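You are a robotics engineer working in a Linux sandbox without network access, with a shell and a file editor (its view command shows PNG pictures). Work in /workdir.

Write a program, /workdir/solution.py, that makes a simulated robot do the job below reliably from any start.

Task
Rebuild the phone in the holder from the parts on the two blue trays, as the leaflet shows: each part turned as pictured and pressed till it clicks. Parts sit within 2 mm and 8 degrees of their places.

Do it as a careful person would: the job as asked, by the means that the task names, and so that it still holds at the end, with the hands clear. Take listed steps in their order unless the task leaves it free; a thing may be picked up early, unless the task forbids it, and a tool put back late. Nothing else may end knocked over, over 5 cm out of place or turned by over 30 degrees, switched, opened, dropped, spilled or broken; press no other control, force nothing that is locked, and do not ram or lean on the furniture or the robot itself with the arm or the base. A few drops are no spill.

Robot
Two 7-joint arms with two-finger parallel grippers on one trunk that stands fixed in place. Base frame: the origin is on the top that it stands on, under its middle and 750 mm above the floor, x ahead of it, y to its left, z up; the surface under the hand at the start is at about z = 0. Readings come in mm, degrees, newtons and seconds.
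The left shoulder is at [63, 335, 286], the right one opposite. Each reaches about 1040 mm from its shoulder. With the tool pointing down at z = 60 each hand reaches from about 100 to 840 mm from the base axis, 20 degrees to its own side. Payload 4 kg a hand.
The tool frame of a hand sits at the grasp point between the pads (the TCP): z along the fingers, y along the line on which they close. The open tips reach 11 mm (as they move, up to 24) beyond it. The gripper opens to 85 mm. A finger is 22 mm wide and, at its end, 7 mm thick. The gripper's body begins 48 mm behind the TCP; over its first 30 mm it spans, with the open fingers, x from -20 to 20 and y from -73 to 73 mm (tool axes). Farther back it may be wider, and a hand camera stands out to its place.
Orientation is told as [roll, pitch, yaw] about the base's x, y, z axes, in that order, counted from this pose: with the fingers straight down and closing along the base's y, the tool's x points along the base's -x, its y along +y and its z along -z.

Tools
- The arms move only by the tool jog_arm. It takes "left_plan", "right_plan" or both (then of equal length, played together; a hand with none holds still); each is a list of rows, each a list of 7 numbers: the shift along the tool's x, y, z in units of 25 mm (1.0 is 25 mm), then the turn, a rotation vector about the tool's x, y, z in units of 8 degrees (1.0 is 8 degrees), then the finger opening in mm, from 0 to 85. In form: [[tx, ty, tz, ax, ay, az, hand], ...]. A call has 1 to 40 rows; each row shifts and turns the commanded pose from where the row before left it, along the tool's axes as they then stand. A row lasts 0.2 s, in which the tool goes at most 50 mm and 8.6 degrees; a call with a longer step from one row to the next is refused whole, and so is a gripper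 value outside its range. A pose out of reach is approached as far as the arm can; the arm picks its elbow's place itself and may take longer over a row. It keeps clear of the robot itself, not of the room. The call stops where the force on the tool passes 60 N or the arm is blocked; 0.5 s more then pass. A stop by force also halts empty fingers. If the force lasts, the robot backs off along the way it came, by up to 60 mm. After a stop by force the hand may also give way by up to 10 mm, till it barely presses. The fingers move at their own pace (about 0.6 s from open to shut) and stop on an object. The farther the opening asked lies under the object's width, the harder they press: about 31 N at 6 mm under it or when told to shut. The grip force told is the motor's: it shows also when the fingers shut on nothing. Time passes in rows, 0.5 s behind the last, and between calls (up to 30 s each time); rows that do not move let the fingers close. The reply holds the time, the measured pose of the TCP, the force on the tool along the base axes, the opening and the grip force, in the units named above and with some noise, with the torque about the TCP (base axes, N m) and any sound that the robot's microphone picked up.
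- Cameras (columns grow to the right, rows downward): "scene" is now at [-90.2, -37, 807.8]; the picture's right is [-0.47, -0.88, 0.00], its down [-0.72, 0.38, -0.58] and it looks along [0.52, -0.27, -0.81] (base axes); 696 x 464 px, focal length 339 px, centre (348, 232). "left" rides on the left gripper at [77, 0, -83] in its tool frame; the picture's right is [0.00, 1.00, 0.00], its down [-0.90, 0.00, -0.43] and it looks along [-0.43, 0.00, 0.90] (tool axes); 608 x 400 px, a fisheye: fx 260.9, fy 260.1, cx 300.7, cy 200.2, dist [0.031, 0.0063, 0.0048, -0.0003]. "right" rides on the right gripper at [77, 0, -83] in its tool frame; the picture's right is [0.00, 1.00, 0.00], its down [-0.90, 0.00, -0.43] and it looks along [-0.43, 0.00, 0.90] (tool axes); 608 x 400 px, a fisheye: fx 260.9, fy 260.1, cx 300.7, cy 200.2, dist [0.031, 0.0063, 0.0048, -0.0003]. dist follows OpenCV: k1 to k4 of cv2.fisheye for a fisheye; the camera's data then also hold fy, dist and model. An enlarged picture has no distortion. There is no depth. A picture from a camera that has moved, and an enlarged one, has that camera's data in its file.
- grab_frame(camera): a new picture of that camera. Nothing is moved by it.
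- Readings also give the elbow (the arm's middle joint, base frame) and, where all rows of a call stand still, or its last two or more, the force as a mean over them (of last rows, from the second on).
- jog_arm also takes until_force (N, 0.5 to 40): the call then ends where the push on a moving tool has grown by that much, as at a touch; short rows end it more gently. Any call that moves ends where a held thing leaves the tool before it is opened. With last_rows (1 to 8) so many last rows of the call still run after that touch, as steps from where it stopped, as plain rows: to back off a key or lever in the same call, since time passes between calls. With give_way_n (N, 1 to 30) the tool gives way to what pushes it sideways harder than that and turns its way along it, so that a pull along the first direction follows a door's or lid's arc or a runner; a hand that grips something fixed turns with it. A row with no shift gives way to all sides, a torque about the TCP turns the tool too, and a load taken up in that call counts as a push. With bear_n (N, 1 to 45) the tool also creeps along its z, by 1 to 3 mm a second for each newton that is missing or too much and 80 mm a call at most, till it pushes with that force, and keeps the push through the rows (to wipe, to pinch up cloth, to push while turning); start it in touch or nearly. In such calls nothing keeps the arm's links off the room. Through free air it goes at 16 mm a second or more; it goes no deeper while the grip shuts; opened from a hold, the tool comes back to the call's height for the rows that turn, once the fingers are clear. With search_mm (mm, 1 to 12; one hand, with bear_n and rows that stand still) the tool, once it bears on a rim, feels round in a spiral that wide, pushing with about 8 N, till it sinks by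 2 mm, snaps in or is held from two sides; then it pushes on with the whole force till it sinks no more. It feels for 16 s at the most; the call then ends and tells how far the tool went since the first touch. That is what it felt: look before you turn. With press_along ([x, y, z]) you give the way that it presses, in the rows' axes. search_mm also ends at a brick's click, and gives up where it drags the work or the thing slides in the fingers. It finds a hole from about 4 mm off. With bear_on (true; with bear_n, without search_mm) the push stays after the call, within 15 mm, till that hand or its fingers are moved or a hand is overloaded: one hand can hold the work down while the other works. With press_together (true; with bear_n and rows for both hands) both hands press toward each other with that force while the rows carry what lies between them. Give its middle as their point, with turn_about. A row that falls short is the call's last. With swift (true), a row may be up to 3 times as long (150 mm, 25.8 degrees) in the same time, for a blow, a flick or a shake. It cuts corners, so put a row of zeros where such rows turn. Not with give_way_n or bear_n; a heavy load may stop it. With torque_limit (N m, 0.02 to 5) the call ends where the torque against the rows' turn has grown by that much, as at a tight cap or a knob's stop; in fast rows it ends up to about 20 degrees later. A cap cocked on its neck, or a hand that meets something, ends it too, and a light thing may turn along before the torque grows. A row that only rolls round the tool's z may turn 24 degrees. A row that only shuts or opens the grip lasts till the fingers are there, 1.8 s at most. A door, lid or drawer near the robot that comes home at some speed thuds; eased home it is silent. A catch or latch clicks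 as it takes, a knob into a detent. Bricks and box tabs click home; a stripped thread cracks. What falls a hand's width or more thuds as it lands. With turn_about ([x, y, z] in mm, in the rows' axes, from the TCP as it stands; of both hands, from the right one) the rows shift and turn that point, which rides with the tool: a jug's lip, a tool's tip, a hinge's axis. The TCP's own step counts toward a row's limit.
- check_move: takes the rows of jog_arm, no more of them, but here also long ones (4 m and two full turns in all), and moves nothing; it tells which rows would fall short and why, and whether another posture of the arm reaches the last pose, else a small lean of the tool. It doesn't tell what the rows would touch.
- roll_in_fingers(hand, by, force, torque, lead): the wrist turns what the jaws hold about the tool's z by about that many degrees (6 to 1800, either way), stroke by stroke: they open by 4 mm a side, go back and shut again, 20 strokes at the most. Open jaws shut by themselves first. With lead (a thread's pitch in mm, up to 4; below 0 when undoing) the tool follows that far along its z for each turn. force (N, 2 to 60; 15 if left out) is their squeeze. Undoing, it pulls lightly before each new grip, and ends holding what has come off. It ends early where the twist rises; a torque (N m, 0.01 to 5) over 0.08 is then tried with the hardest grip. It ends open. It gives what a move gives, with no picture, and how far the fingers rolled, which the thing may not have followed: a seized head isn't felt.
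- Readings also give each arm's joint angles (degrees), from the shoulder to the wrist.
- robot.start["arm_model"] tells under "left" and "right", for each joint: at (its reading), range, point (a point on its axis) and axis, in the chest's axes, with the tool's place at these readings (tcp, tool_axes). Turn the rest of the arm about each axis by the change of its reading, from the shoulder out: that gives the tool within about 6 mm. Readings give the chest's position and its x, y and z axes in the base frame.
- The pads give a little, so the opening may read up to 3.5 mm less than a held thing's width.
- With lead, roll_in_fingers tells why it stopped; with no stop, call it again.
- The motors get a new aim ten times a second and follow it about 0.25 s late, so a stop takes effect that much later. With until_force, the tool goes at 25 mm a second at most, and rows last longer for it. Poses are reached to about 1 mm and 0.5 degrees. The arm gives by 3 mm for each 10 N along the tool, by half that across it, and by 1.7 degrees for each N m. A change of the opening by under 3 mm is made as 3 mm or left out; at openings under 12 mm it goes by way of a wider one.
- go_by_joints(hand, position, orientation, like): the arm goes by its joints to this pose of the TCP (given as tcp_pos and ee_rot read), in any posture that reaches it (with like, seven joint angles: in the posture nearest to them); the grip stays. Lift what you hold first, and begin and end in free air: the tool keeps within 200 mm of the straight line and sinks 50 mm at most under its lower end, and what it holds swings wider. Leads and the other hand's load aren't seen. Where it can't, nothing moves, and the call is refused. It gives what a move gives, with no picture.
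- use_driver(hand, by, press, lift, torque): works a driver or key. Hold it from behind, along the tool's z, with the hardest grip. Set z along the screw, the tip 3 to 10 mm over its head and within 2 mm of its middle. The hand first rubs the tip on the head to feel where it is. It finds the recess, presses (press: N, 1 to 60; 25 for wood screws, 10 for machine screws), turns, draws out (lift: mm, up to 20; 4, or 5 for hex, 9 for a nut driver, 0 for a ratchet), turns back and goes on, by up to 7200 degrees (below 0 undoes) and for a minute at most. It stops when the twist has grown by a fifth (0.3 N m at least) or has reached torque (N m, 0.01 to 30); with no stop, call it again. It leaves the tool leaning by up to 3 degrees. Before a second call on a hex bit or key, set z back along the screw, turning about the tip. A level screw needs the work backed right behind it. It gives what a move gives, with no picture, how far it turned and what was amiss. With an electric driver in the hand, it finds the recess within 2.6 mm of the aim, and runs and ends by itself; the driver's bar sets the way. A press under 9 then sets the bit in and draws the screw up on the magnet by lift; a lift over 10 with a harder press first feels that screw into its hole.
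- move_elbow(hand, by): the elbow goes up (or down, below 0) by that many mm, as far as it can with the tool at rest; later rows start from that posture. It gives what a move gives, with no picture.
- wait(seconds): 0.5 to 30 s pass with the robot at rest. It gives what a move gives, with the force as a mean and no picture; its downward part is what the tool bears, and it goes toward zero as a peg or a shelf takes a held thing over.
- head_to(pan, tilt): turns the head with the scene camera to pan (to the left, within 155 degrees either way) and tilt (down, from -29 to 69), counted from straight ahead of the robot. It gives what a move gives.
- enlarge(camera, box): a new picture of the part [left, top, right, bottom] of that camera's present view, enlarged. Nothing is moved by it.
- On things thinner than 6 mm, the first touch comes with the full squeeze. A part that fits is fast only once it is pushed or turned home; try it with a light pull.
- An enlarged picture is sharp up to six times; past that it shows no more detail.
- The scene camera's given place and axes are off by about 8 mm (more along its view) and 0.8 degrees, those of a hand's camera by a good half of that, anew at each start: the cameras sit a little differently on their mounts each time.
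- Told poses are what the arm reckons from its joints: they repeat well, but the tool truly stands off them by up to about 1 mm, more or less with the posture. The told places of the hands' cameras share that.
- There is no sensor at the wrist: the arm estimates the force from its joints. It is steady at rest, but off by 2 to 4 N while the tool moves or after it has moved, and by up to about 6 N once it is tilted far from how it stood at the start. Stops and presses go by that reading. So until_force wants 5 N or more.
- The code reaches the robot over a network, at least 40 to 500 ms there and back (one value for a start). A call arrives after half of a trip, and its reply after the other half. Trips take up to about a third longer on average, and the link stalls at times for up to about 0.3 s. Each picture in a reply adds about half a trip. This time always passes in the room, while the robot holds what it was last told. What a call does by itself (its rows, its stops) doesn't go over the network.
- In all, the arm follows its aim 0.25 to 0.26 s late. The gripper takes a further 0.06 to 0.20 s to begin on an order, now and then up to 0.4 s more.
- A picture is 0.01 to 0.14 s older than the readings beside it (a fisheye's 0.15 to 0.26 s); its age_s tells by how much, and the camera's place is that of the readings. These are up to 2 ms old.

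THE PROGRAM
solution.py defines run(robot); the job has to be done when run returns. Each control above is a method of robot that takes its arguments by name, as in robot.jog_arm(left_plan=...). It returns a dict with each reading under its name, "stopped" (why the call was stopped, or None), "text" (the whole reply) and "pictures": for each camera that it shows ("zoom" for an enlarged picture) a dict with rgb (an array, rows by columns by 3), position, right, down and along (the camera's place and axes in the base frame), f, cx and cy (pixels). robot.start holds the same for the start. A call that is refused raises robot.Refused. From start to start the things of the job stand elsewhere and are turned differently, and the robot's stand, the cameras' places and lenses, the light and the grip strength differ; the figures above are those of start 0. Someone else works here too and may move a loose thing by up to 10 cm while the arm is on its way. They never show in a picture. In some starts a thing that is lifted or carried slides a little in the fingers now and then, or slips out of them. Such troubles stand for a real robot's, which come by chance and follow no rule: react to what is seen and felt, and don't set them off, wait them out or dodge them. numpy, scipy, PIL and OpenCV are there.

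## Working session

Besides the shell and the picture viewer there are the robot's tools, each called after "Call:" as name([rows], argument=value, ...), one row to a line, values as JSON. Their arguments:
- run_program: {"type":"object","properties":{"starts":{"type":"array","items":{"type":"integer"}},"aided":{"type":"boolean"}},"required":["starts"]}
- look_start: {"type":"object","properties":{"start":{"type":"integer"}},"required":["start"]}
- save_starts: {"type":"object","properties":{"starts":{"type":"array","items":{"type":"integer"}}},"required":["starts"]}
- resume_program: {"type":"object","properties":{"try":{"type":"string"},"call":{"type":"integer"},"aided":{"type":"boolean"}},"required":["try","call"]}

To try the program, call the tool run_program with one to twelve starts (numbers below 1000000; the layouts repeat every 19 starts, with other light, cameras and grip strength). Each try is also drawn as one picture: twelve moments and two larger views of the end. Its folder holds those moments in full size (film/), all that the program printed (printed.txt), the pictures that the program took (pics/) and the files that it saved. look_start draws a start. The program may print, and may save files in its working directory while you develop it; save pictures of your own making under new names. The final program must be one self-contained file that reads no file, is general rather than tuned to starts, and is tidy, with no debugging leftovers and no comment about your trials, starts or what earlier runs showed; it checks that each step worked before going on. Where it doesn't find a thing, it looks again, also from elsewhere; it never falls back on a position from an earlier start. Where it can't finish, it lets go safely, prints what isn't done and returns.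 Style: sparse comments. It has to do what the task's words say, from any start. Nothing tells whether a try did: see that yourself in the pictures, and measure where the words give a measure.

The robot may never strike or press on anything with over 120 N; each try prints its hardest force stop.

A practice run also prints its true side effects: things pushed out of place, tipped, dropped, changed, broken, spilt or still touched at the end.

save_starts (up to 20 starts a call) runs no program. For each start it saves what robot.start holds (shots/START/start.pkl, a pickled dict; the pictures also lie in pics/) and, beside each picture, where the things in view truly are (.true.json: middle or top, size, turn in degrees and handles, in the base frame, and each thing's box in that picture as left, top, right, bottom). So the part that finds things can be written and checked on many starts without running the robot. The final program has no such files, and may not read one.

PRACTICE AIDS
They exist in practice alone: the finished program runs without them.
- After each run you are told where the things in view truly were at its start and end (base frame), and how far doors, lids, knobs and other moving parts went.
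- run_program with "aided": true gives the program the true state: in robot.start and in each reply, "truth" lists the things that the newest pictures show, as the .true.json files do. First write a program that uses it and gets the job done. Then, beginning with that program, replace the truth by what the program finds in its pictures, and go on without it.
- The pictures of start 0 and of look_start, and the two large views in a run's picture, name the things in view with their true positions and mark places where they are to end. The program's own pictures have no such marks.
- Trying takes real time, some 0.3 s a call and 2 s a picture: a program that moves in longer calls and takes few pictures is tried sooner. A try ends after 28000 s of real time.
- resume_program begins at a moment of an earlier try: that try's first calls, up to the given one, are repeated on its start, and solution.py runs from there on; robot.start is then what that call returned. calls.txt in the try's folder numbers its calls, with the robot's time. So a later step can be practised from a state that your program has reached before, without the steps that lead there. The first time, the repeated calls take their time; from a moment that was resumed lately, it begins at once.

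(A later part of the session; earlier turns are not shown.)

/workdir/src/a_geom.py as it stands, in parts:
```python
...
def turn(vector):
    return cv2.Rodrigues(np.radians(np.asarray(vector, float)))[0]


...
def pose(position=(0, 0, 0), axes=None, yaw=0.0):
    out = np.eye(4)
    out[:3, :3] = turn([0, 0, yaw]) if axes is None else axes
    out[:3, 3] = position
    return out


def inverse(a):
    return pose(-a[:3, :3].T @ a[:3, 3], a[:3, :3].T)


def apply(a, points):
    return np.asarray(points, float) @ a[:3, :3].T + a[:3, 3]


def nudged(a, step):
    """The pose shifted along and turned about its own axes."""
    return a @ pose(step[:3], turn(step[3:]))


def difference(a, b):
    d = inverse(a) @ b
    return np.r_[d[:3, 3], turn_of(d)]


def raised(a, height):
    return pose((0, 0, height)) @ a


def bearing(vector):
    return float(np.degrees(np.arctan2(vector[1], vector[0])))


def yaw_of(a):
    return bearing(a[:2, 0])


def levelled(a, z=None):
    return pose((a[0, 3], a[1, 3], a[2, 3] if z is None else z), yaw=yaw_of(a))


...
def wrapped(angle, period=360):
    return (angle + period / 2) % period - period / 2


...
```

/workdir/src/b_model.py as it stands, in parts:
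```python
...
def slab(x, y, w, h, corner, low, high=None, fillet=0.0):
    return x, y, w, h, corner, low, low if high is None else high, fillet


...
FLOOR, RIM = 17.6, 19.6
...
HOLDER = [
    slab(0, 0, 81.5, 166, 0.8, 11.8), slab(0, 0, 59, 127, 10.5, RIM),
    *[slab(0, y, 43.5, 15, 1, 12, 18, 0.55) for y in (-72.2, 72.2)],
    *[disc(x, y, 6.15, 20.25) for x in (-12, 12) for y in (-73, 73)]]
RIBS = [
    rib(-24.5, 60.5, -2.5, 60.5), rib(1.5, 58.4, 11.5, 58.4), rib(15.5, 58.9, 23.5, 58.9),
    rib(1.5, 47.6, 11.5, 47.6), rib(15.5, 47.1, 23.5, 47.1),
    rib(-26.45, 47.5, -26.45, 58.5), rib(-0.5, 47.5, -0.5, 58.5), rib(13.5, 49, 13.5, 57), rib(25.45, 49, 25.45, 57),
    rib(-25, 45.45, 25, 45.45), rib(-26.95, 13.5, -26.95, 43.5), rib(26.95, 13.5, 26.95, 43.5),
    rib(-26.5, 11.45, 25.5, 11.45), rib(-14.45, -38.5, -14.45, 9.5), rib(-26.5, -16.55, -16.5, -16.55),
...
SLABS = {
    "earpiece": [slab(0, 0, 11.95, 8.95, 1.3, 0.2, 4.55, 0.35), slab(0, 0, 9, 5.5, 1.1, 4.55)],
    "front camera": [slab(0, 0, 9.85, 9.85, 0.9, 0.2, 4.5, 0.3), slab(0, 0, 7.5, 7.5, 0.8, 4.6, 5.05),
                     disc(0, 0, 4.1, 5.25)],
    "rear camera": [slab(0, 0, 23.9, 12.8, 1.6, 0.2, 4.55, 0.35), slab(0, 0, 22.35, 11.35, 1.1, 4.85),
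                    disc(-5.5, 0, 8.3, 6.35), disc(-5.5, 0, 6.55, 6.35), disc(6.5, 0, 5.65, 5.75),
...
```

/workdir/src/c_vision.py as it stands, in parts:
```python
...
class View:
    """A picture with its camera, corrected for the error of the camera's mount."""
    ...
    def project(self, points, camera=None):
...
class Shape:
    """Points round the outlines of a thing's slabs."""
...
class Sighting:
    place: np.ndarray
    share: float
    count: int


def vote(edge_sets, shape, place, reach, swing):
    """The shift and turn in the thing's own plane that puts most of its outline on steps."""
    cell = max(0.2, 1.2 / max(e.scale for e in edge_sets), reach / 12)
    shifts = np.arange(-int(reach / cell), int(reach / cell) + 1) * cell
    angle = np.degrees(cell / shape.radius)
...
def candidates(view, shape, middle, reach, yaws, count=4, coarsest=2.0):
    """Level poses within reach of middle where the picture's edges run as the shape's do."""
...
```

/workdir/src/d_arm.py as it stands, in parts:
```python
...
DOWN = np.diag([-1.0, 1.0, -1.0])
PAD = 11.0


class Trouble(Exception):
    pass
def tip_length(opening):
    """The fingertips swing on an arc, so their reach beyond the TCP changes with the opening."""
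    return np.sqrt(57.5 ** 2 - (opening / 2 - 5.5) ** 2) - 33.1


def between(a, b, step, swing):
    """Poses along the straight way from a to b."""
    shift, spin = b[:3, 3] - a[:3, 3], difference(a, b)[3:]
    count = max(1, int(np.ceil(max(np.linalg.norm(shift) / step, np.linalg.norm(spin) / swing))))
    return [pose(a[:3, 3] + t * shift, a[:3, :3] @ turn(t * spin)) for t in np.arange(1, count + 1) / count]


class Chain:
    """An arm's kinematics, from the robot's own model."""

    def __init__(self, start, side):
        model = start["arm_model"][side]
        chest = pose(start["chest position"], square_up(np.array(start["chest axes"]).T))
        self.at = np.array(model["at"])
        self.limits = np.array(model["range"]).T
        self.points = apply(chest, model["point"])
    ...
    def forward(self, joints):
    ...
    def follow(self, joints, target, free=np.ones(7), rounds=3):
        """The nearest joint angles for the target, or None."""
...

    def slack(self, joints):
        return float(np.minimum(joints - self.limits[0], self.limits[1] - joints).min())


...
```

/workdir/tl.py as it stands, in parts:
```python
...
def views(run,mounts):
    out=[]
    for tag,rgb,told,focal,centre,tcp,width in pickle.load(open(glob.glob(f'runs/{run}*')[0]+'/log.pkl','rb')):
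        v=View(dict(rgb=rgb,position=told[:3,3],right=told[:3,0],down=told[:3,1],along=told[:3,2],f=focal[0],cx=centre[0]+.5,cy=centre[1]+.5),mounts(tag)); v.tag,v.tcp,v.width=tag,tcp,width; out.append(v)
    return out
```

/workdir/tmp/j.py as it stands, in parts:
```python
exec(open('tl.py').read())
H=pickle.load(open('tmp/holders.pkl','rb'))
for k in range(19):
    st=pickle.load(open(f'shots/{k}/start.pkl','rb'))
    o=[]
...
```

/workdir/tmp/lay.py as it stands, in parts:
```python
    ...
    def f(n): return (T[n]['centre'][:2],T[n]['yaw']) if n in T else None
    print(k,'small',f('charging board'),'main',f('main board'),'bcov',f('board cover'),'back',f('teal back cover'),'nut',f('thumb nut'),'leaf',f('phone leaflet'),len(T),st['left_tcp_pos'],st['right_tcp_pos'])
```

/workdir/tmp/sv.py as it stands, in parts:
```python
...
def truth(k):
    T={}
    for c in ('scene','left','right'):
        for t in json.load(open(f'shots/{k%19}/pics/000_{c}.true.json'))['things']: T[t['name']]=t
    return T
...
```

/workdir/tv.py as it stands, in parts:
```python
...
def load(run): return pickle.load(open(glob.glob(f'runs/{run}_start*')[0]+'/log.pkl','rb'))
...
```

```bash
cd /workdir; cat >> src/b_model.py <<'E'
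# The finger pads, wide open, as the hand's camera sees them: x along the tool's y, y along its z.
PADS = [s for side in (-1, 1) for s in (slab(side * 46.35, -19.6, 6.7, 34.4, 0, -11, 11),
                                        slab(side * 47.15, -19.6, 5.1, 34.4, 0, 11.01))]
FOOT, PEDESTAL, PROUD = 13.0, 7.6, 1.0


def fingers(opening):
    return [s for side in (-1, 1) for s in (slab(0, side * (opening / 2 + 3.6), 22, 7.2, 0, 2, 37.5),
                                            slab(0, side * (opening / 2 + 12), 13, 14, 0, 6, 60),
                                            slab(0, side * (opening / 2 + 12), 30, 22, 0, 34, 70))]


@dataclass
class Part:
    name: str
    seat: tuple     # the middle of its foot in the phone
    period: int     # the turn after which it looks the same; 0 if round
    grips: tuple    # each: the axis along which the fingers close, the width there, the shift across
    bite: float     # the height of the fingertips over its foot
    button: tuple = (0, 0)

    def __post_init__(self):
        self.shape = Shape(SLABS[self.name], 0.5)
        self.top = float(self.shape.high.max())
        self.place = None
        self.misses = []


def parts_in_order():
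    return [
        Part("earpiece", (6.5, 53, FLOOR), 180, (("y", 9, 0),), 1.1),
        Part("front camera", (19.5, 53, FLOOR), 90, (("y", 10, 4.5),), 1.3),
        Part("rear camera", (-13.5, 53, FLOOR), 360, (("y", 13, 0),), 1.5),
        Part("main board", (0, 28.5, FLOOR), 360, (("x", 52, 0),), -0.8, (-2, 0)),
        Part("shield can", (-10, 33.5, RIM), 180, (("x", 24, 0), ("y", 15, 0)), -1.1),
        Part("charging board", (-10.35, -50, FLOOR), 360, (("x", 30.5, 0),), -0.8, (-2, 0)),
        Part("loudspeaker", (16.15, -50, FLOOR), 360, (("y", 17, 1.5),), 1.5),
        Part("vibration motor", (-21.5, -31, FLOOR), 0, (("x", 11, 0),), 1.0),
        Part("sim reader", (-21.5, -2.5, FLOOR), 180, (("x", 12, 0),), 0.3),
        Part("slim battery", (6.5, -14.5, FLOOR), 360, (("x", 39, 3),), 2.0),
        Part("flex strip", (-4, -15, RIM), 180, (("x", 12, 0),), 0.3),
        Part("port bracket", (-10.35, -48, RIM), 180, (("x", 30, 0),), 1.7),
        Part("board cover", (0, 28.5, RIM), 180, (("x", 51, 0),), 1.7),
        Part("teal back cover", (0, 0, RIM), 360, (("x", 60, 0),), 0.5)]
E
python - <<'E'
s=open('/workdir/src/d_arm.py').read()
a=s.index('def between'); b=s.index('class Chain')
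s=s[:a]+'''def tool_at(tips, opening):
    return tips @ pose((0, 0, -tip_length(opening)))


'''+s[b:]
a=s.index('    def slack'); 
s=s[:a]+'''    def allows(self, joints):
        return joints is not None and (joints > self.limits[0] + 8).all() and (joints < self.limits[1] - SPARE).all()

    def between(self, a, b, step=45, swing=8):
        """Poses along the way from a to b, bent round the shoulder."""
        ends = [p[:3, 3] - self.shoulder for p in (a, b)]
        first, last = (np.array([np.hypot(*end[:2]), bearing(end), end[2]]) for end in ends)
        spin = difference(a, b)[3:]
        length = np.linalg.norm((last - first) * [1, np.radians(max(first[0], last[0])), 1])
        count = max(1, int(np.ceil(max(length / step, np.linalg.norm(spin) / swing))))
        poses = []
        for t in np.arange(1, count + 1) / count:
            radius, angle, height = first + t * (last - first)
            poses.append(pose(self.shoulder + turn([0, 0, angle]) @ [radius, 0, height], a[:3, :3] @ turn(t * spin)))
        return poses


class Arm:
    def __init__(self, robot, side):
        self.robot, self.side = robot, side
        self.outward = 1 if side == "left" else -1
        self.chain = Chain(robot.start, side)
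        self.reply = robot.start
        self.opening = 85.0
        self.aim = self.rest = self.tcp
        self.lag = np.zeros(3)
        self.mount = np.zeros(6)
        self.whole = View(robot.grab_frame(camera=side)["pictures"][side])
        self.told_mount = inverse(self.tcp) @ self.whole.told

    def reading(self, name):
        return np.array(self.reply[f"{self.side}_{name}"], float)

    @property
    def tcp(self):
        axes = Rotation.from_euler("xyz", self.reading("ee_rot"), degrees=True).as_matrix()
        return pose(self.reading("tcp_pos"), axes @ DOWN)

    @property
    def tips(self):
        return self.tcp @ pose((0, 0, tip_length(self.width)))

    @property
    def width(self):
        return float(self.reading("gripper_width"))

    @property
    def screen(self):
        return Shape(fingers(self.width), 30), self.tips @ pose(axes=DOWN), 0.8

    def reaches(self, targets, joints=None):
        """Whether the arm gets through the targets within its joints' ranges, its elbow staying over the work."""
        joints = self.reading("joint angles") if joints is None else joints
        here = self.chain.forward(joints)[0]
        lane = max(self.outward * self.chain.shoulder[1], self.outward * self.rest[1, 3]) + 15
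        for target in targets:
            for step in self.chain.between(here, target, 70, 15):
                joints = self.chain.follow(joints, step)
                if not self.chain.allows(joints) or self.outward * self.chain.forward(joints)[1][3, 1] > lane:
                    return False
            here = target
        return True

    def play(self, poses, **options):
        """Runs through the poses, one a row, and tells why it stopped, if it did."""
        for first in range(0, len(poses), 40):
            path = [self.aim] + poses[first:first + 40]
            rows = [[*map(float, difference(a, b) / np.repeat([25, 8], 3)), float(self.opening)]
                    for a, b in zip(path, path[1:])]
            self.reply = self.robot.jog_arm(**{f"{self.side}_plan": rows}, **options)
            self.aim = path[-1]
            if self.reply["stopped"]:
                return self.reply["stopped"]
        return None

    def go(self, *targets, step=45, swing=8):
        poses = [self.aim]
        for target in targets:
            poses += self.chain.between(poses[-1], pose(self.lag) @ target, step, swing)
        stopped = self.play(poses[1:] + poses[-1:])
        if stopped:
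            self.aim, self.lag = self.tcp, np.zeros(3)
            raise Trouble(f"the {self.side} arm was stopped ({stopped})")
        behind = self.aim[:3, 3] - self.tcp[:3, 3] - self.lag
        if np.linalg.norm(behind) > 6:
            raise Trouble(f"the {self.side} arm fell short of its aim")
        self.lag += 0.15 * np.clip(behind, -1.5, 1.5)

    def settle(self, target, leeway, tries=12):
        """Each move ends a little off, so hop back until the readings are within leeway, in the tool's axes."""
        self.go(target)
        for attempt in range(tries):
            if (np.abs(difference(target, self.tcp)[:3]) <= np.array(leeway) * (1 + attempt / tries)).all():
                return
            self.go(raised(target, 2.5), target)

    def swing_to(self, target):
        turned = Rotation.from_matrix(target[:3, :3] @ DOWN).as_euler("xyz", degrees=True)
        self.reply = self.robot.go_by_joints(hand=self.side, position=target[:3, 3].tolist(),
                                             orientation=turned.tolist(), like=self.chain.posture(target).tolist())
        self.aim, self.lag = self.tcp, np.zeros(3)
        if self.reply["stopped"]:
            raise Trouble(f"the {self.side} arm was stopped ({self.reply['stopped']})")

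    def travel(self, targets):
        """Goes to the first target, changing posture on the way if the later ones need that."""
        if not self.reaches(targets):
            self.go(at_height(self.aim, max(self.aim[2, 3], SWING_HEIGHT)))
            self.swing_to(at_height(targets[0], max(targets[0][2, 3], SWING_HEIGHT)))
        self.go(targets[0])

    def retire(self):
        if np.linalg.norm(self.aim[:3, 3] - self.rest[:3, 3]) > 10:
            self.go(at_height(self.aim, max(self.aim[2, 3], SWING_HEIGHT)))
            self.travel([self.rest])

    def grip(self, opening):
        self.opening = float(np.clip(opening, 0, 85))
        self.play([self.aim] * 2)

    def lower(self, depth, force, briskly=0.0):
        """Goes straight down until the push has grown by force; tells whether it did."""
        top = self.aim
        drops = np.r_[np.arange(briskly, 0, -4)[::-1], np.arange(max(briskly, 0) + 1, depth + 1)]
        stopped = self.play([raised(top, -drop) for drop in drops], until_force=force)
        if stopped:
            self.aim = at_height(top, self.tcp[2, 3] + self.lag[2])
        return bool(stopped)

    def look(self, point, reach):
        """An enlarged picture of all within reach of point."""
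        whole, camera = self.whole, nudged(self.tcp @ self.told_mount, self.mount)
        middle = whole.project(point, camera)
        half = np.clip(whole.focal[0] * np.arctan(reach / np.linalg.norm(point - camera[:3, 3])), 50, 195)
        middle = np.clip(middle, half, whole.size - half)
        box = np.rint(np.r_[middle - half, middle + half]).astype(int).tolist()
        return View(self.robot.enlarge(camera=self.side, box=box)["pictures"]["zoom"], self.mount)

    def calibrate(self):
        """Finds how the camera sits on its mount from where it sees the open fingers."""
        self.grip(85)
        self.mount, pads = np.zeros(6), Shape(PADS, 0.5)
        frame = self.tcp @ pose((0, 0, tip_length(85)), np.roll(np.eye(3), 1, axis=0))
        view = self.look(frame[:3, 3], 68)
        view.camera = inverse(frame) @ view.told
        guesses = [candidates(view, pads, np.array([0, 0, z]), 25, [0], 1, 0.5)[0] for z in np.arange(-15, 15, 0.75)]
        guesses.sort(key=lambda guess: -guess[0])
        seen = max((fit([view], pads, place, [5, 5, 5, 0.4, 0.4, 0.4], 1) for _, place in guesses[:4]), key=share)
        self.mount = difference(view.camera, inverse(seen.place) @ view.camera)
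        return seen.share > 0.72
'''
s=s.replace("PAD = 11.0\n","PAD = 11.0\nSWING_HEIGHT = 200.0\nSPARE = np.array([8, 8, 8, 1.2, 8, 8, 8])\n")
open('/workdir/src/d_arm.py','w').write(s)
s=open('/workdir/src/a_geom.py').read()
s=s.replace('''def bearing(''','''def at_height(a, z):
    return raised(a, z - a[2, 3])


def bearing(''')
open('/workdir/src/a_geom.py','w').write(s)
s=open('/workdir/src/c_vision.py').read()
s=s.replace('''    count: int

''','''    count: int


def share(sighting):
    return sighting.share

''')
open('/workdir/src/c_vision.py','w').write(s)
E
cat > src/e_job.py <<'E'
# The job

CARRY = 31.0
GAP = 3.5
LEANS = (0, 3, -3, 6, -6, 10, -10, 14, -14, 18, -18, 22, -22)


@dataclass
class Grasp:
    arm: Arm
    tips: np.ndarray    # the middle between the fingertips, in the part's frame
    width: float
    lean: float

    @property
    def sag(self):
        """How far the lean puts the fingertips' low edge under their middle."""
        return PAD * abs(np.sin(np.radians(self.lean)))

    def on(self, place, opening=None):
        return tool_at(levelled(place) @ self.tips, self.width if opening is None else opening)

    def over(self, place):
        """From here the camera sees the place past the fingers."""
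        return at_height(self.on(place @ pose((0, 0, 45))) @ pose((-15, 0, 0)), max(place[2, 3], FOOT) + 64 + self.sag)

    def pressing(self, point):
        """The shut fingers' lowest edge on the point."""
        edge = np.clip(self.lean / 3, -1, 1) * (PAD - 2)
        return tool_at(point @ pose(axes=self.tips[:3, :3]) @ pose((edge, 0, 0)), 0)


class Job:
    def __init__(self, robot):
        self.robot = robot
        self.arms = [Arm(robot, "left"), Arm(robot, "right")]
        self.frame = Shape(HOLDER + RIBS)
        self.phone = None
        self.todo, self.done = parts_in_order(), []
        self.grasp = None

    def seat(self, part):
        return self.phone @ pose(part.seat)

    # Finding things

    def prepare(self):
        holder = self.spot_holder()
        for arm, aside in zip(self.arms, (500, -330)):
            arm.rest = pose((325, holder[1, 3] + aside, 330), turn([0, 0, 180]) @ DOWN)
            arm.swing_to(arm.rest)
        for arm in self.arms:
            for shift in (0, 40, 80):
                arm.go(pose((shift, 0, 0)) @ arm.rest)
                if arm.calibrate():
                    break
            else:
                raise Trouble(f"the {arm.side} camera doesn't see its fingers")
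        self.phone = self.find_phone(holder)
        self.survey(self.trays())

    def spot_holder(self):
        shape, view = Shape(HOLDER, 1.5), View(self.robot.start["pictures"]["scene"])
        for pan in (0, -35, 35, None):
            score, place = candidates(view, shape, np.array([300.0, 0, 0]), 550, np.arange(0, 180, 5), 1)[0]
            if score > 0.34 or pan is None:
                return place
            self.robot.head_to(pan=pan, tilt=60)
            view = View(self.robot.grab_frame(camera="scene")["pictures"]["scene"])

    def find_phone(self, holder):
        view = self.arms[1].look(holder[:3, 3] + [0, 0, FLOOR], 120)
        _, place = candidates(view, Shape(HOLDER, 1.5), holder[:3, 3], 45, np.arange(0, 180, 3), 1)[0]
        seen = max((fit([view], self.frame, place @ pose(yaw=flip), [5, 5, 2, 0.3, 0.3, 3], 3, 3)
                    for flip in (0, 180)), key=share)
        if seen.share < 0.5:
            raise Trouble("the phone's frame isn't in the holder")
        return levelled(seen.place)

    def nearer_arm(self, spot):
        return min(self.arms, key=lambda arm: abs(arm.rest[1, 3] - spot[1]))

    def trays(self):
        """The middles of the blue patches on both sides of the holder."""
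        spots = []
        for arm in self.arms:
            view = View(self.robot.grab_frame(camera=arm.side)["pictures"][arm.side], arm.mount)
            image, valid, points = view.plan(view.rgb, self.phone[:3, 3] + [0, 0, 5], 450, 4)
            red, green, blue = np.moveaxis(image.astype(float) + 1, 2, 0)
            mask = valid & (blue > 1.5 * red) & (green > 1.25 * red) & (blue > green) & (blue > 50)
            count, labels = cv2.connectedComponents(cv2.morphologyEx(mask.astype(np.uint8), cv2.MORPH_CLOSE, np.ones((5, 5))))
            patches = [points[labels == k].mean(0) for k in range(1, count) if (labels == k).sum() > 500]
            patches = [p for p in patches if arm.outward * (p[1] - self.phone[1, 3]) > 0]
            spots += sorted(patches, key=lambda p: np.linalg.norm(p - self.phone[:3, 3]))[:1]
        return [(self.nearer_arm(p + [0, 170 * np.sign(p[1] - self.phone[1, 3]), 0]), np.r_[p[:2], FOOT]) for p in spots]

    def sightings(self, view, part, middle, reach, count, screens=()):
        """The likeliest poses of the part round middle, each with how well it fits."""
        yaws = np.arange(0, part.period, 5) if part.period else [0]
        found = []
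        for score, place in candidates(view, part.shape, middle, reach, yaws, count):
            doubt = [5, 5, 4, 1, 1, 5 if part.period else 0.01]
            flips = (0, 180) if part.period == 360 else (0,)
            seen = max((fit([view], part.shape, place @ pose(yaw=flip), doubt, 1.5, 4 if part.period else 0, screens)
                        for flip in flips), key=share)
            found.append((score + seen.share / 3, seen))
        return found

    def survey(self, spots):
        """Shares out what is seen at the spots among the parts that are still to do."""
        offers = []
        for arm, spot in spots:
            view = arm.look(spot, 150)
            for part in self.todo:
                for merit, seen in self.sightings(view, part, spot, 130, 4):
                    misses = sum(np.linalg.norm(miss - seen.place[:2, 3]) < 10 for miss in part.misses)
                    offers.append((merit - 0.1 * misses, part, levelled(seen.place)))
        taken = {}
        for merit, part, place in sorted(offers, key=lambda offer: -offer[0]):
            if part.name not in taken and not any(
                    covers(part, place, at) or covers(other, at, place) for other, at in taken.values()):
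                taken[part.name] = part, place
        guides = [place for part, place in taken.values() if part.period == 360]
        for part, place in taken.values():
            like = part.place
            if like is None:
                like = min(guides, key=lambda guide: np.linalg.norm(guide[:2, 3] - place[:2, 3]), default=self.phone)
            part.place = turned_like(place, like, part.period)

    def watch_phone(self, view, screens, reach):
        screens = screens + [(part.shape, self.seat(part), 0.5) for part in self.done]
        seen = fit([view], self.frame, self.phone, [3, 3, 3, 0.4, 0.4, 1], reach, 1.5 * (reach > 2), screens)
        if seen.share < 0.35:
            raise Trouble("the phone isn't seen where it was")
        self.phone = seen.place

    def locate(self, part):
        """Looks closely at where the part was; tells whether it is there."""
        self.plan(part)
        arm = self.grasp.arm
        view = arm.look(apply(part.place, [0, 0, part.top]), max(55, part.shape.radius + 25))
        found = self.sightings(view, part, part.place[:3, 3], 22, 2, [arm.screen])
        seen = max(found, key=lambda pair: pair[0])[1]
        if seen.share < 0.45:
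            part.misses.append(part.place[:2, 3])
            return False
        part.place = turned_like(seen.place, part.place, part.period)
        if np.linalg.norm(difference(self.seat(part), part.place)[:2]) < 6:
            self.watch_phone(view, [arm.screen, (part.shape, part.place, 1.0)], 2)
            guess = on_level(part.place, view.camera[:3, 3], self.seat(part)[2, 3] + PROUD / 2)
            part.place = fit([view], part.shape, guess, [2, 2, 0.5, 3, 3, 3 if part.period else 0.01],
                             screens=[arm.screen]).place
        return True

    # Handling a part

    def way(self, part, grasp):
        here, seat = part.place, self.seat(part)
        return [grasp.over(here), grasp.on(raised(here, -3)), grasp.on(at_height(here, CARRY)),
                grasp.on(at_height(seat, CARRY)), grasp.on(seat), grasp.over(seat),
                grasp.pressing(seat @ pose((*part.button, 0)))]

    def plan(self, part):
        """Chooses the arm and the grasp, and brings the hand over the part."""
        options = []
        for arm in self.arms:
            for rank, (axis, width, shift) in enumerate(part.grips):
                middle, closing = ((0, shift), 90) if axis == "x" else ((shift, 0), 0)
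                for flip in (0, 180):
                    for lean in LEANS:
                        tips = pose((*middle, part.bite), turn([0, 0, closing + flip]) @ DOWN @ turn([0, lean, 0]))
                        grasp = Grasp(arm, tips, width, lean)
                        spin = abs(wrapped(yaw_of(grasp.on(part.place)) - yaw_of(arm.aim)))
                        idle = self.grasp is None or arm is not self.grasp.arm
                        options.append((abs(lean) + 4 * rank + 2.5 * idle + spin / 90, grasp))
        for _, grasp in sorted(options, key=lambda option: option[0]):
            arm, way = grasp.arm, self.way(part, grasp)
            posture = arm.chain.posture(at_height(way[0], SWING_HEIGHT))
            if arm.chain.allows(posture) and arm.reaches(way, posture):
                break
        else:
            raise Trouble(f"neither arm can take the {part.name} to its place")
        for other in self.arms:
            if other is not arm:
                other.retire()
        self.grasp = grasp
        arm.opening = min(85.0, grasp.width + 2 * GAP)
        if np.linalg.norm(arm.aim[:2, 3] - way[0][:2, 3]) > 40:
            arm.go(at_height(arm.aim, max(arm.aim[2, 3], way[0][2, 3])))
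        if arm.aim[2, 3] > SWING_HEIGHT:
            arm.travel([at_height(way[0], SWING_HEIGHT)] + way)
        arm.travel(way)

    def take(self, part):
        """Grips the part; gives its pose in the tool's frame."""
        grasp, arm = self.grasp, self.grasp.arm
        astride = grasp.on(part.place, arm.opening)
        clear = part.top - part.bite + grasp.sag + 4
        arm.go(raised(astride, clear + 10), raised(astride, clear))
        if not arm.lower(clear + part.bite + 16, 6, clear + part.bite - 1):
            raise Trouble(f"nothing is under the {part.name}")
        ground = arm.tips[2, 3] - grasp.sag
        foot = ground + PEDESTAL if part.place[2, 3] > ground + PEDESTAL / 2 else part.place[2, 3]
        if ground > foot + part.top - 1:
            raise Trouble(f"the fingers don't get down beside the {part.name}")
        lift = max(0.0, ground + grasp.sag - foot - part.bite)
        arm.go(raised(grasp.on(at_height(part.place, foot), arm.opening), lift + 3))
        view = arm.look(apply(part.place, [0, 0, part.top]), part.shape.radius + 12)
        seen = fit([view], part.shape, levelled(part.place, foot), [3, 3, 0.2, 0.5, 0.5, 3 if part.period else 0.01],
                   2.5, 3 if part.period else 0, [arm.screen])
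        if seen.share < 0.4:
            raise Trouble(f"the {part.name} isn't between the fingers")
        part.place = levelled(seen.place, foot)
        arm.settle(raised(grasp.on(part.place), lift), (1.0, 0.4, 0.3))
        arm.grip(grasp.width - 4)
        if abs(arm.width - grasp.width) > 2 or arm.reading("gripper_force") < 5:
            raise Trouble(f"the fingers missed the {part.name}")
        held = inverse(arm.tcp) @ part.place
        held[1, 3] = 0
        return held

    def lay(self, part, held):
        """Carries the part low over the table and lets go of it in its place."""
        grasp, arm = self.grasp, self.grasp.arm
        upright = grasp.tips[:3, :3]
        doubt = [0.4, 0.4, 1.2, 3, 3, 2 if part.period else 0.01]

        def tool_for(height):
            goal = raised(self.seat(part), height)
            yaw = yaw_of(pose(axes=upright) @ held)
            axes = levelled(goal, None)[:3, :3] @ turn([0, 0, -yaw]) @ upright
            return pose(goal[:3, 3] - axes @ held[:3, 3], axes)

        try:
            arm.go(raised(arm.aim, max(3, CARRY - part.place[2, 3]) + grasp.sag), step=10)
            arm.go(tool_for(CARRY + grasp.sag - part.seat[2]), step=30)
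            gripped = held
            for reach in (7, 1.5):
                view = arm.look(apply(arm.tcp @ held, [0, 0, part.top]), max(50, part.shape.radius + 22))
                seen = fit([view], part.shape, arm.tcp @ gripped, doubt, 3, 4 if part.period else 0, [arm.screen])
                if seen.share < 0.3:
                    raise Trouble(f"the {part.name} isn't seen in the fingers")
                held = inverse(arm.tcp) @ seen.place
                self.watch_phone(view, [arm.screen, (part.shape, seen.place, 1.0)], reach)
                arm.go(tool_for(6.5 + grasp.sag))
            for leeway in np.linspace(0.3, 0.6, 8):
                if not arm.lower(12 + grasp.sag, 6):
                    raise Trouble(f"the {part.name} meets nothing at its place")
                if np.abs(difference(self.seat(part), arm.tcp @ held)[:2]).max() < leeway:
                    break
                arm.go(at_height(tool_for(0), arm.tcp[2, 3] + 2.5))
        finally:
            part.place = levelled(arm.tcp @ held)
        arm.grip(grasp.width + 4)
        arm.go(raised(arm.aim, 15), step=5)
        part.place = raised(self.seat(part), PROUD)

    def press(self, part):
        """Presses with the shut fingers, harder each time; tells whether it clicked."""
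        grasp, arm = self.grasp, self.grasp.arm
        above = grasp.pressing(levelled(self.seat(part)) @ pose((*part.button, part.top + PROUD + 3)))
        arm.grip(0)
        arm.go(raised(above, 10), above)
        clicked = False
        for force in (15, 24, 36):
            arm.lower(8 + force / 2, force)
            clicked = any(word in arm.reply["text"] for word in ("snap", "click"))
            if clicked:
                break
        arm.go(raised(above, 10))
        return clicked

    def install(self, part):
        clicked = False
        for _ in range(12):
            try:
                if part.place is None or not self.locate(part):
                    self.search(part)
                    continue
                off = difference(self.seat(part), part.place)
                turned = abs(wrapped(off[5], part.period)) if part.period else 0
                if np.linalg.norm(off[:2]) > 1.5 or turned > 5:
                    clicked = False
                    self.lay(part, self.take(part))
                elif clicked:
                    return
                else:
                    clicked = self.press(part)
            except Trouble as trouble:
                print(f"{part.name}: {trouble}; trying again")
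                self.let_go()
        raise Trouble(f"the {part.name} didn't click into its place")

    def search(self, part):
        for arm in self.arms:
            arm.retire()
        self.survey(self.trays())

    def let_go(self):
        """Sets down what the hand may hold, and rises."""
        arm = self.grasp.arm
        if arm.opening > 0 and arm.reading("gripper_force") > 5:
            arm.lower(arm.tips[2, 3] + 3, 6)
            arm.grip(arm.width + 4)
        arm.go(at_height(arm.aim, max(arm.aim[2, 3], 80)), step=10)

    def work(self):
        self.prepare()
        while self.todo:
            self.install(self.todo[0])
            self.done.append(self.todo.pop(0))


def covers(part, place, other):
    return (np.abs(difference(place, other)[:2]) < np.abs(part.shape.xy).max(0)).all()


def turned_like(place, like, period):
    """Of the poses that look the same, the one that is turned most like the given one."""
    apart = wrapped(yaw_of(like) - yaw_of(place))
    return place @ pose(yaw=apart - wrapped(apart, period) if period else apart)


def on_level(place, eye, z):
    """The pose moved along the line of sight to that height."""
    line = place[:3, 3] - eye
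    return levelled(pose(line * (z - place[2, 3]) / line[2]) @ place)


def run(robot):
    job = Job(robot)
    try:
        job.work()
    except (Trouble, robot.Refused) as trouble:
        print(f"Stopped: {trouble}. Not fitted: {', '.join(part.name for part in job.todo)}.")
    else:
        print("The phone is rebuilt.")
    for arm in job.arms:
        arm.retire()
E
cat > dev.py <<'E'


# ---- development hooks ----
import pickle, sys, time
np.set_printoptions(precision=2, suppress=True, linewidth=220)
LOG = {'views': [], 'fits': []}
STATE = {'part': '', 'job': None, 'n': 0}
def _who():
    f = sys._getframe(2)
    while f.f_code.co_name.startswith('<'): f = f.f_back
    return f.f_code.co_name
_look, _fit, _play, _install, _run, _plan = Arm.look, fit, Arm.play, Job.install, run, Job.plan
def look(self, point, reach):
    v = _look(self, point, reach); v.index = len(LOG['views'])
    LOG['views'].append(dict(tag=STATE['part'] + ' ' + _who(), side=self.side, mount=self.mount, tcp=self.tcp, width=self.width, told=v.told, focal=v.focal, centre=v.centre, jpg=cv2.imencode('.png', v.rgb)[1]))
    return v
def fit(views, shape, guess, doubt, reach=0.0, swing=0.0, screens=()):
    s = _fit(views, shape, guess, doubt, reach, swing, screens); who = _who(); i = getattr(views[0], 'index', -1)
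    if who != 'calibrate' and (who != 'sightings' or screens):
        LOG['fits'].append(dict(who=who, view=i, slabs=shape.slabs, guess=guess, doubt=doubt, reach=reach, swing=swing, screens=[(a.slabs, b, c) for a, b, c in screens], place=s.place, share=s.share))
        extra = ''
        if who == 'locate': extra = f" OFF {difference(STATE['job'].seat(STATE['job'].todo[0]), s.place)}"
        if who == 'sightings': print(f'   v{i} {who} at {s.place[:3,3]} yaw {yaw_of(s.place):.1f} share {s.share:.2f}')
        else: print(f'   v{i} {who} d {difference(guess, s.place)} z {s.place[2,3]:.2f} share {s.share:.2f} n {s.count}{extra}')
    return s
def play(self, poses, **o):
    st = _play(self, poses, **o); r = self.reply; f = sys._getframe(1); who = f.f_code.co_name; who2 = f.f_back.f_code.co_name
    extra = [l for l in r['text'].split('\n') if not l.startswith(('time', 'left', 'right', 'chest', 'head')) and 'as much as was asked' not in l]
    if who != 'go' or extra or st:
        print(f"{r['time']:.0f} {self.side[0]} {who2}.{who} tips {self.tips[:3,3]} F {self.reading('wrist_force')} w {self.width} {self.reading('gripper_force')} {'STOP' if st else ''} {extra or ''}")
    return st
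def plan(self, part):
    _plan(self, part); g = self.grasp
    key = (g.arm.side, g.lean, round(yaw_of(g.tips)), g.width, part.name)
    if key != STATE.get('key'): print('  grasp', key, g.arm.reading('joint angles').round())
    STATE['key'] = key
def install(self, part):
    STATE['part'], STATE['job'] = part.name, self
    if not self.done: print('mounts', [a.mount for a in self.arms], 'phone', self.phone[:3, 3], yaw_of(self.phone)); print({p.name: (p.place[:3, 3].round().tolist(), round(yaw_of(p.place))) for p in self.todo if p.place is not None})
    print('==', part.name); _install(self, part)
    STATE.setdefault('times', []).append(round(self.grasp.arm.reply['time']))
Arm.look, Arm.play, Job.install, Job.plan = look, play, install, plan
def run(robot):
    try: _run(robot)
    finally:
        pickle.dump(LOG, open('log.pkl', 'wb')); print('\n' * 30 + 'times', STATE.get('times'))
E
cat > build.sh <<'E'
#!/bin/sh
cd /workdir
python - "$@" <<'P'
import glob,sys
s='\n\n'.join(open(f).read().strip('\n')+'\n' for f in sorted(glob.glob('src/*.py')))
open('final.py','w').write(s)
open('solution.py','w').write(s+''.join(open(f).read() for f in sys.argv[1:]))
P
E
chmod +x build.sh; ./build.sh dev.py; python -c "import solution"
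cat > tmp/plan.py <<'E'
import pickle,json,sys,time
exec(open('final.py').read()); np.set_printoptions(precision=0,suppress=True,linewidth=200)
H=pickle.load(open('tmp/holders.pkl','rb'))
def truth(k):
    T={}
    for c in ('scene','left','right'):
        for t in json.load(open(f'shots/{k%19}/pics/000_{c}.true.json'))['things']: T[t['name']]=t
    return T
def seg(p,q):
    return np.linspace(p,q,12)
def body(arm,q):
    T,P,_=arm.chain.forward(q); return np.vstack([seg(P[1]*[1,1,0],P[1]),seg(P[1],P[3]),seg(P[3],P[5]),seg(P[5],apply(T,[0,0,-40])),apply(T,[[60,0,-90],[0,40,-50],[0,-40,-50]])])
class R:
    class Refused(Exception): pass
    def __init__(s,k): s.start=pickle.load(open(f'shots/{k}/start.pkl','rb')); s.q={a:np.array(s.start[f'{a}_joint angles']) for a in ('left','right')}; s.swings=0; s.gap=1e9; s.mast=1e9; s.ey=1e9
    def grab_frame(s,camera): return s.start
    def rep(s):
        r={'stopped':None,'text':''}
        for a in s.job.arms:
            T=a.chain.forward(s.q[a.side])[0]; r.update({f'{a.side}_tcp_pos':T[:3,3],f'{a.side}_ee_rot':Rotation.from_matrix(T[:3,:3]@DOWN).as_euler('xyz',degrees=True),f'{a.side}_joint angles':s.q[a.side],f'{a.side}_gripper_width':a.opening})
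        return r
    def check(s):
        A,B=(body(a,s.q[a.side]) for a in s.job.arms); s.gap=min(s.gap,np.linalg.norm(A[:,None]-B,axis=2).min()); s.mast=min(s.mast,np.hypot(*np.vstack([A,B])[:,:2].T).min()); s.ey=min(s.ey,B[12:,1].min())
    def go_by_joints(s,hand,position,orientation,like):
        q0=s.q[hand]; s.swings+=1
        for t in np.linspace(0,1,8):
            s.q[hand]=q0+t*(np.array(like)-q0)
            if s.swings>2: s.check()
        return s.rep()
    def jog_arm(s,**kw):
        a=[a for a in s.job.arms if a.side+'_plan' in kw][0]; T=a.aim
        for row in kw[a.side+'_plan']:
            T=nudged(T,np.array(row[:6])*np.repeat([25,8],3)); q=a.chain.follow(s.q[a.side],T,rounds=6)
            if q is None or (q<a.chain.limits[0]).any() or (q>a.chain.limits[1]).any(): print('LIMIT',q,T[:3,3]); continue
            s.q[a.side]=q; s.check()
        return s.rep()
for k in map(int,sys.argv[1:] or range(19)):
    r=R(k); j=r.job=Job(r); T=truth(k); nut=T.get('thumb nut'); j.phone=pose((297,round((H[k][1,3])/50)*50+1,0),yaw=-90) if k!=16 else pose((247,-299,0),yaw=-90)
    for arm,aside in zip(j.arms,(500,-330)):
        arm.rest=pose((325,j.phone[1,3]+aside,330),turn([0,0,180])@DOWN); arm.swing_to(arm.rest)
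    out=[]; t0=time.time()
    for p in j.todo:
        p.place=pose((*T[p.name]['centre'][:2],13),yaw=T[p.name]['yaw']); n=r.swings
        try:
            j.plan(p); g=j.grasp; g.arm.go(*j.way(p,g)); p.place=j.seat(p); m=r.swings; j.plan(p); g2=j.grasp
            out.append(f"{g.arm.side[0]}{round(yaw_of(g.tips))}{'/%d'%g.lean if g.lean else ''}{'*'*(m-n)}"+('' if g2.arm is g.arm and np.allclose(g2.tips,g.tips) else f'>{g2.arm.side[0]}{g2.lean}')+'+'*(r.swings-m))
        except Trouble as e: out.append('FAIL:'+p.name+str(e)[-12:])
    print(k,j.phone[:2,3],' '.join(out),f'gap {r.gap:.0f} mast {r.mast:.0f} wall {r.ey-j.phone[1,3]+545:.0f} t {time.time()-t0:.0f}')
E
python tmp/plan.py
```

```text
0 [ 297. -349.] r0 r0 r0 r90/-6>r0 r90 l90 l0>l3 l-90 l-90>l0 r90/-6 r90/-6 l90 r90/-22>r0 r90/-3 gap 151 mast 153 wall 175 t 5
LIMIT [  -7.   51. -100.   97.   50.   93.  179.] [351. -72. 268.]
LIMIT [ -10.   52. -103.   98.   51.   96.  187.] [352. -88. 273.]
LIMIT [ -12.   54. -107.   99.   51.   98.  194.] [ 352. -104.  279.]
LIMIT [ -14.   55. -110.  100.   51.  100.  202.] [ 352. -119.  285.]
LIMIT [ -16.   56. -113.  100.   51.  103.  209.] [ 351. -134.  290.]
LIMIT [ -17.   57. -116.  101.   51.  105.  216.] [ 349. -149.  296.]
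LIMIT [ -18.   59. -120.  102.   51.  108.  223.] [ 346. -163.  302.]
LIMIT [ -20.   60. -123.  102.   51.  110.  229.] [ 343. -177.  307.]
LIMIT [ -20.   61. -126.  103.   50.  113.  236.] [ 339. -191.  313.]
LIMIT [ -21.   62. -129.  104.   49.  116.  242.] [ 335. -204.  319.]
LIMIT [ -21.   63. -133.  104.   48.  119.  248.] [ 330. -217.  324.]
LIMIT [ -21.   64. -136.  104.   47.  121.  253.] [ 325. -229.  330.]
LIMIT [ -21.   64. -136.  104.   47.  121.  253.] [ 325. -229.  330.]
LIMIT [ -21.   64. -136.  104.   47.  121.  253.] [ 325. -229.  330.]
LIMIT [ -21.   64. -136.  104.   47.  121.  253.] [ 325. -229.  330.]
LIMIT [ -21.   64. -136.  104.   47.  121.  253.] [ 325. -229.  330.]
LIMIT [ -21.   64. -136.  104.   47.  121.  253.] [ 325. -229.  330.]
LIMIT [ -21.   64. -136.  104.   47.  121.  253.] [ 325. -229.  330.]
LIMIT [ -21.   64. -136.  104.   47.  121.  253.] [ 325. -229.  330.]
1 [297. 101.] r180 r180 l180 l-90* l90* r90 r180 r-90 FAIL:sim readert of its aim FAIL:slim batteryt of its aim l90 FAIL:port brackett of its aim FAIL:board covert of its aim l90 gap 10 mast 61 wall 74 t 4
2 [297.  51.] r0 r0 r0 r90 r90 r90 r0 r-90* r-90 r-90 l90* r90 r90 l90 gap 23 mast 130 wall 152 t 3
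3 [ 297. -349.] r180 r180 r180 r90 r90 l90 l0>l3 l90 l90 r90/-6 r90/-6 l90 r90/-14>r0 r90/-3 gap 142 mast 150 wall 175 t 4
4 [ 297. -349.] r180 r180 r180 r90/-6>r0 r90 l90 l0>l3 l90 l90 r90/-6 r90/-6 l90 r90/-22>r0 r90/-3 gap 126 mast 149 wall 175 t 5
5 [297.  51.] r180 r180 r180 r90 r90 r90 r180 r-90 r-90 r-90* r-90 r-90 r-90 r-90 gap 114 mast 109 wall 152 t 3
6 [297. -49.] l0 l0 r0 r90 r90 r90 r0 r-90* r-90 r-90 l90* l90 l90 l90 gap 41 mast 119 wall 175 t 3
7 [297. -49.] l180 l180 l180 l-90* r90* r90 r180 r-90 r-90 r-90* l90* l90 l90 l90/10>l0 gap 105 mast 136 wall 175 t 3
8 [297.  51.] l180 l180 l180 l-90* r90* r90 r180 r-90 r-90 r-90* l90* r90 r90 l90 gap 38 mast 178 wall 152 t 3
9 [297. -49.] r0 r0 r0 r90 r90 r90 r0 r-90* r-90 l90* l90 l90 l90 l90/10>l0 gap 49 mast 115 wall 175 t 3
LIMIT None [ 350. -373.  200.]
LIMIT None [ 350. -373.  200.]
LIMIT None [ 350. -373.  200.]
LIMIT None [ 350. -373.  200.]
LIMIT None [ 350. -373.  200.]
LIMIT None [ 350. -373.  200.]
LIMIT None [ 350. -373.  200.]
LIMIT None [ 350. -373.  200.]
LIMIT None [ 350. -374.  200.]
LIMIT None [ 350. -374.  200.]
LIMIT None [ 350. -374.  200.]
LIMIT None [ 350. -374.  200.]
LIMIT None [ 350. -374.  200.]
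LIMIT None [ 350. -374.  200.]
LIMIT None [ 350. -374.  200.]
LIMIT None [ 350. -374.  200.]
LIMIT None [ 350. -374.  200.]
LIMIT None [ 350. -374.  200.]
LIMIT None [ 350. -374.  200.]
LIMIT None [ 350. -374.  200.]
LIMIT None [ 350. -374.  200.]
LIMIT None [ 350. -374.  200.]
LIMIT None [ 350. -374.  200.]
LIMIT None [ 350. -374.  200.]
LIMIT None [ 350. -374.  200.]
LIMIT None [ 350. -374.  200.]
10 [ 297. -349.] r180 FAIL:front camerat of its aim FAIL:rear camerat of its aim FAIL:main boardt of its aim FAIL:shield cant of its aim FAIL:charging boardt of its aim FAIL:loudspeakert of its aim FAIL:vibration motort of its aim FAIL:sim readert of its aim FAIL:slim batteryt of its aim FAIL:flex stript of its aim FAIL:port brackett of its aim FAIL:board covert of its aim FAIL:teal back covert of its aim gap 175 mast 156 wall 175 t 2
11 [297. -49.] r0 r0 r0 r90 r90 r90 r0 r-90* r-90 l90* l90 l90 l90 l90/3>l0 gap 75 mast 155 wall 175 t 3
12 [297.   1.] r180 r180 r180 r90 r90 r90 r180 r-90 r-90 r-90* l90* r90 r90 r90* gap 97 mast 131 wall 175 t 3
13 [297. -49.] l0 l0 r0 r90 r90 r90 r0 r-90* r-90 r90 l90* l90 l90 r90/-3>r0 gap 83 mast 103 wall 175 t 3
14 [ 297. -349.] r180 r180 r180 r90/-3>r0 r90 l90 l0>l3 l90 l90 r90/-6 r90/-6 l90 r90/-18>r0 r90/-3 gap 142 mast 152 wall 175 t 5
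15 [ 297. -349.] r0 r0 r0 r90/-6>r0 r90 l90 l0>l3 l-90 l-90>l0 r90/-6 r90/-6 l90 r90/-22>r0 r90/-3 gap 145 mast 156 wall 175 t 4
16 [ 247. -299.] r0>r3 l0 l0 r90/-6>l0 l90 l90 l0 l-90 l-90 r90/-14>l0 r90/-14>l0 l90 r90/-18>l0 r90/-14>l0 gap 102 mast 123 wall 161 t 6
17 [297. -49.] l0 l0 l0 l-90 l-90 l-90 l180 l90* r90 r90 l90 l90 l90 l90 gap 55 mast 116 wall 175 t 3
18 [297. -99.] l0 l0 l0 l-90 l-90 l-90 l180 l90* r90 r90 l90 l90 l90 r90 gap 84 mast 116 wall 175 t 4
```

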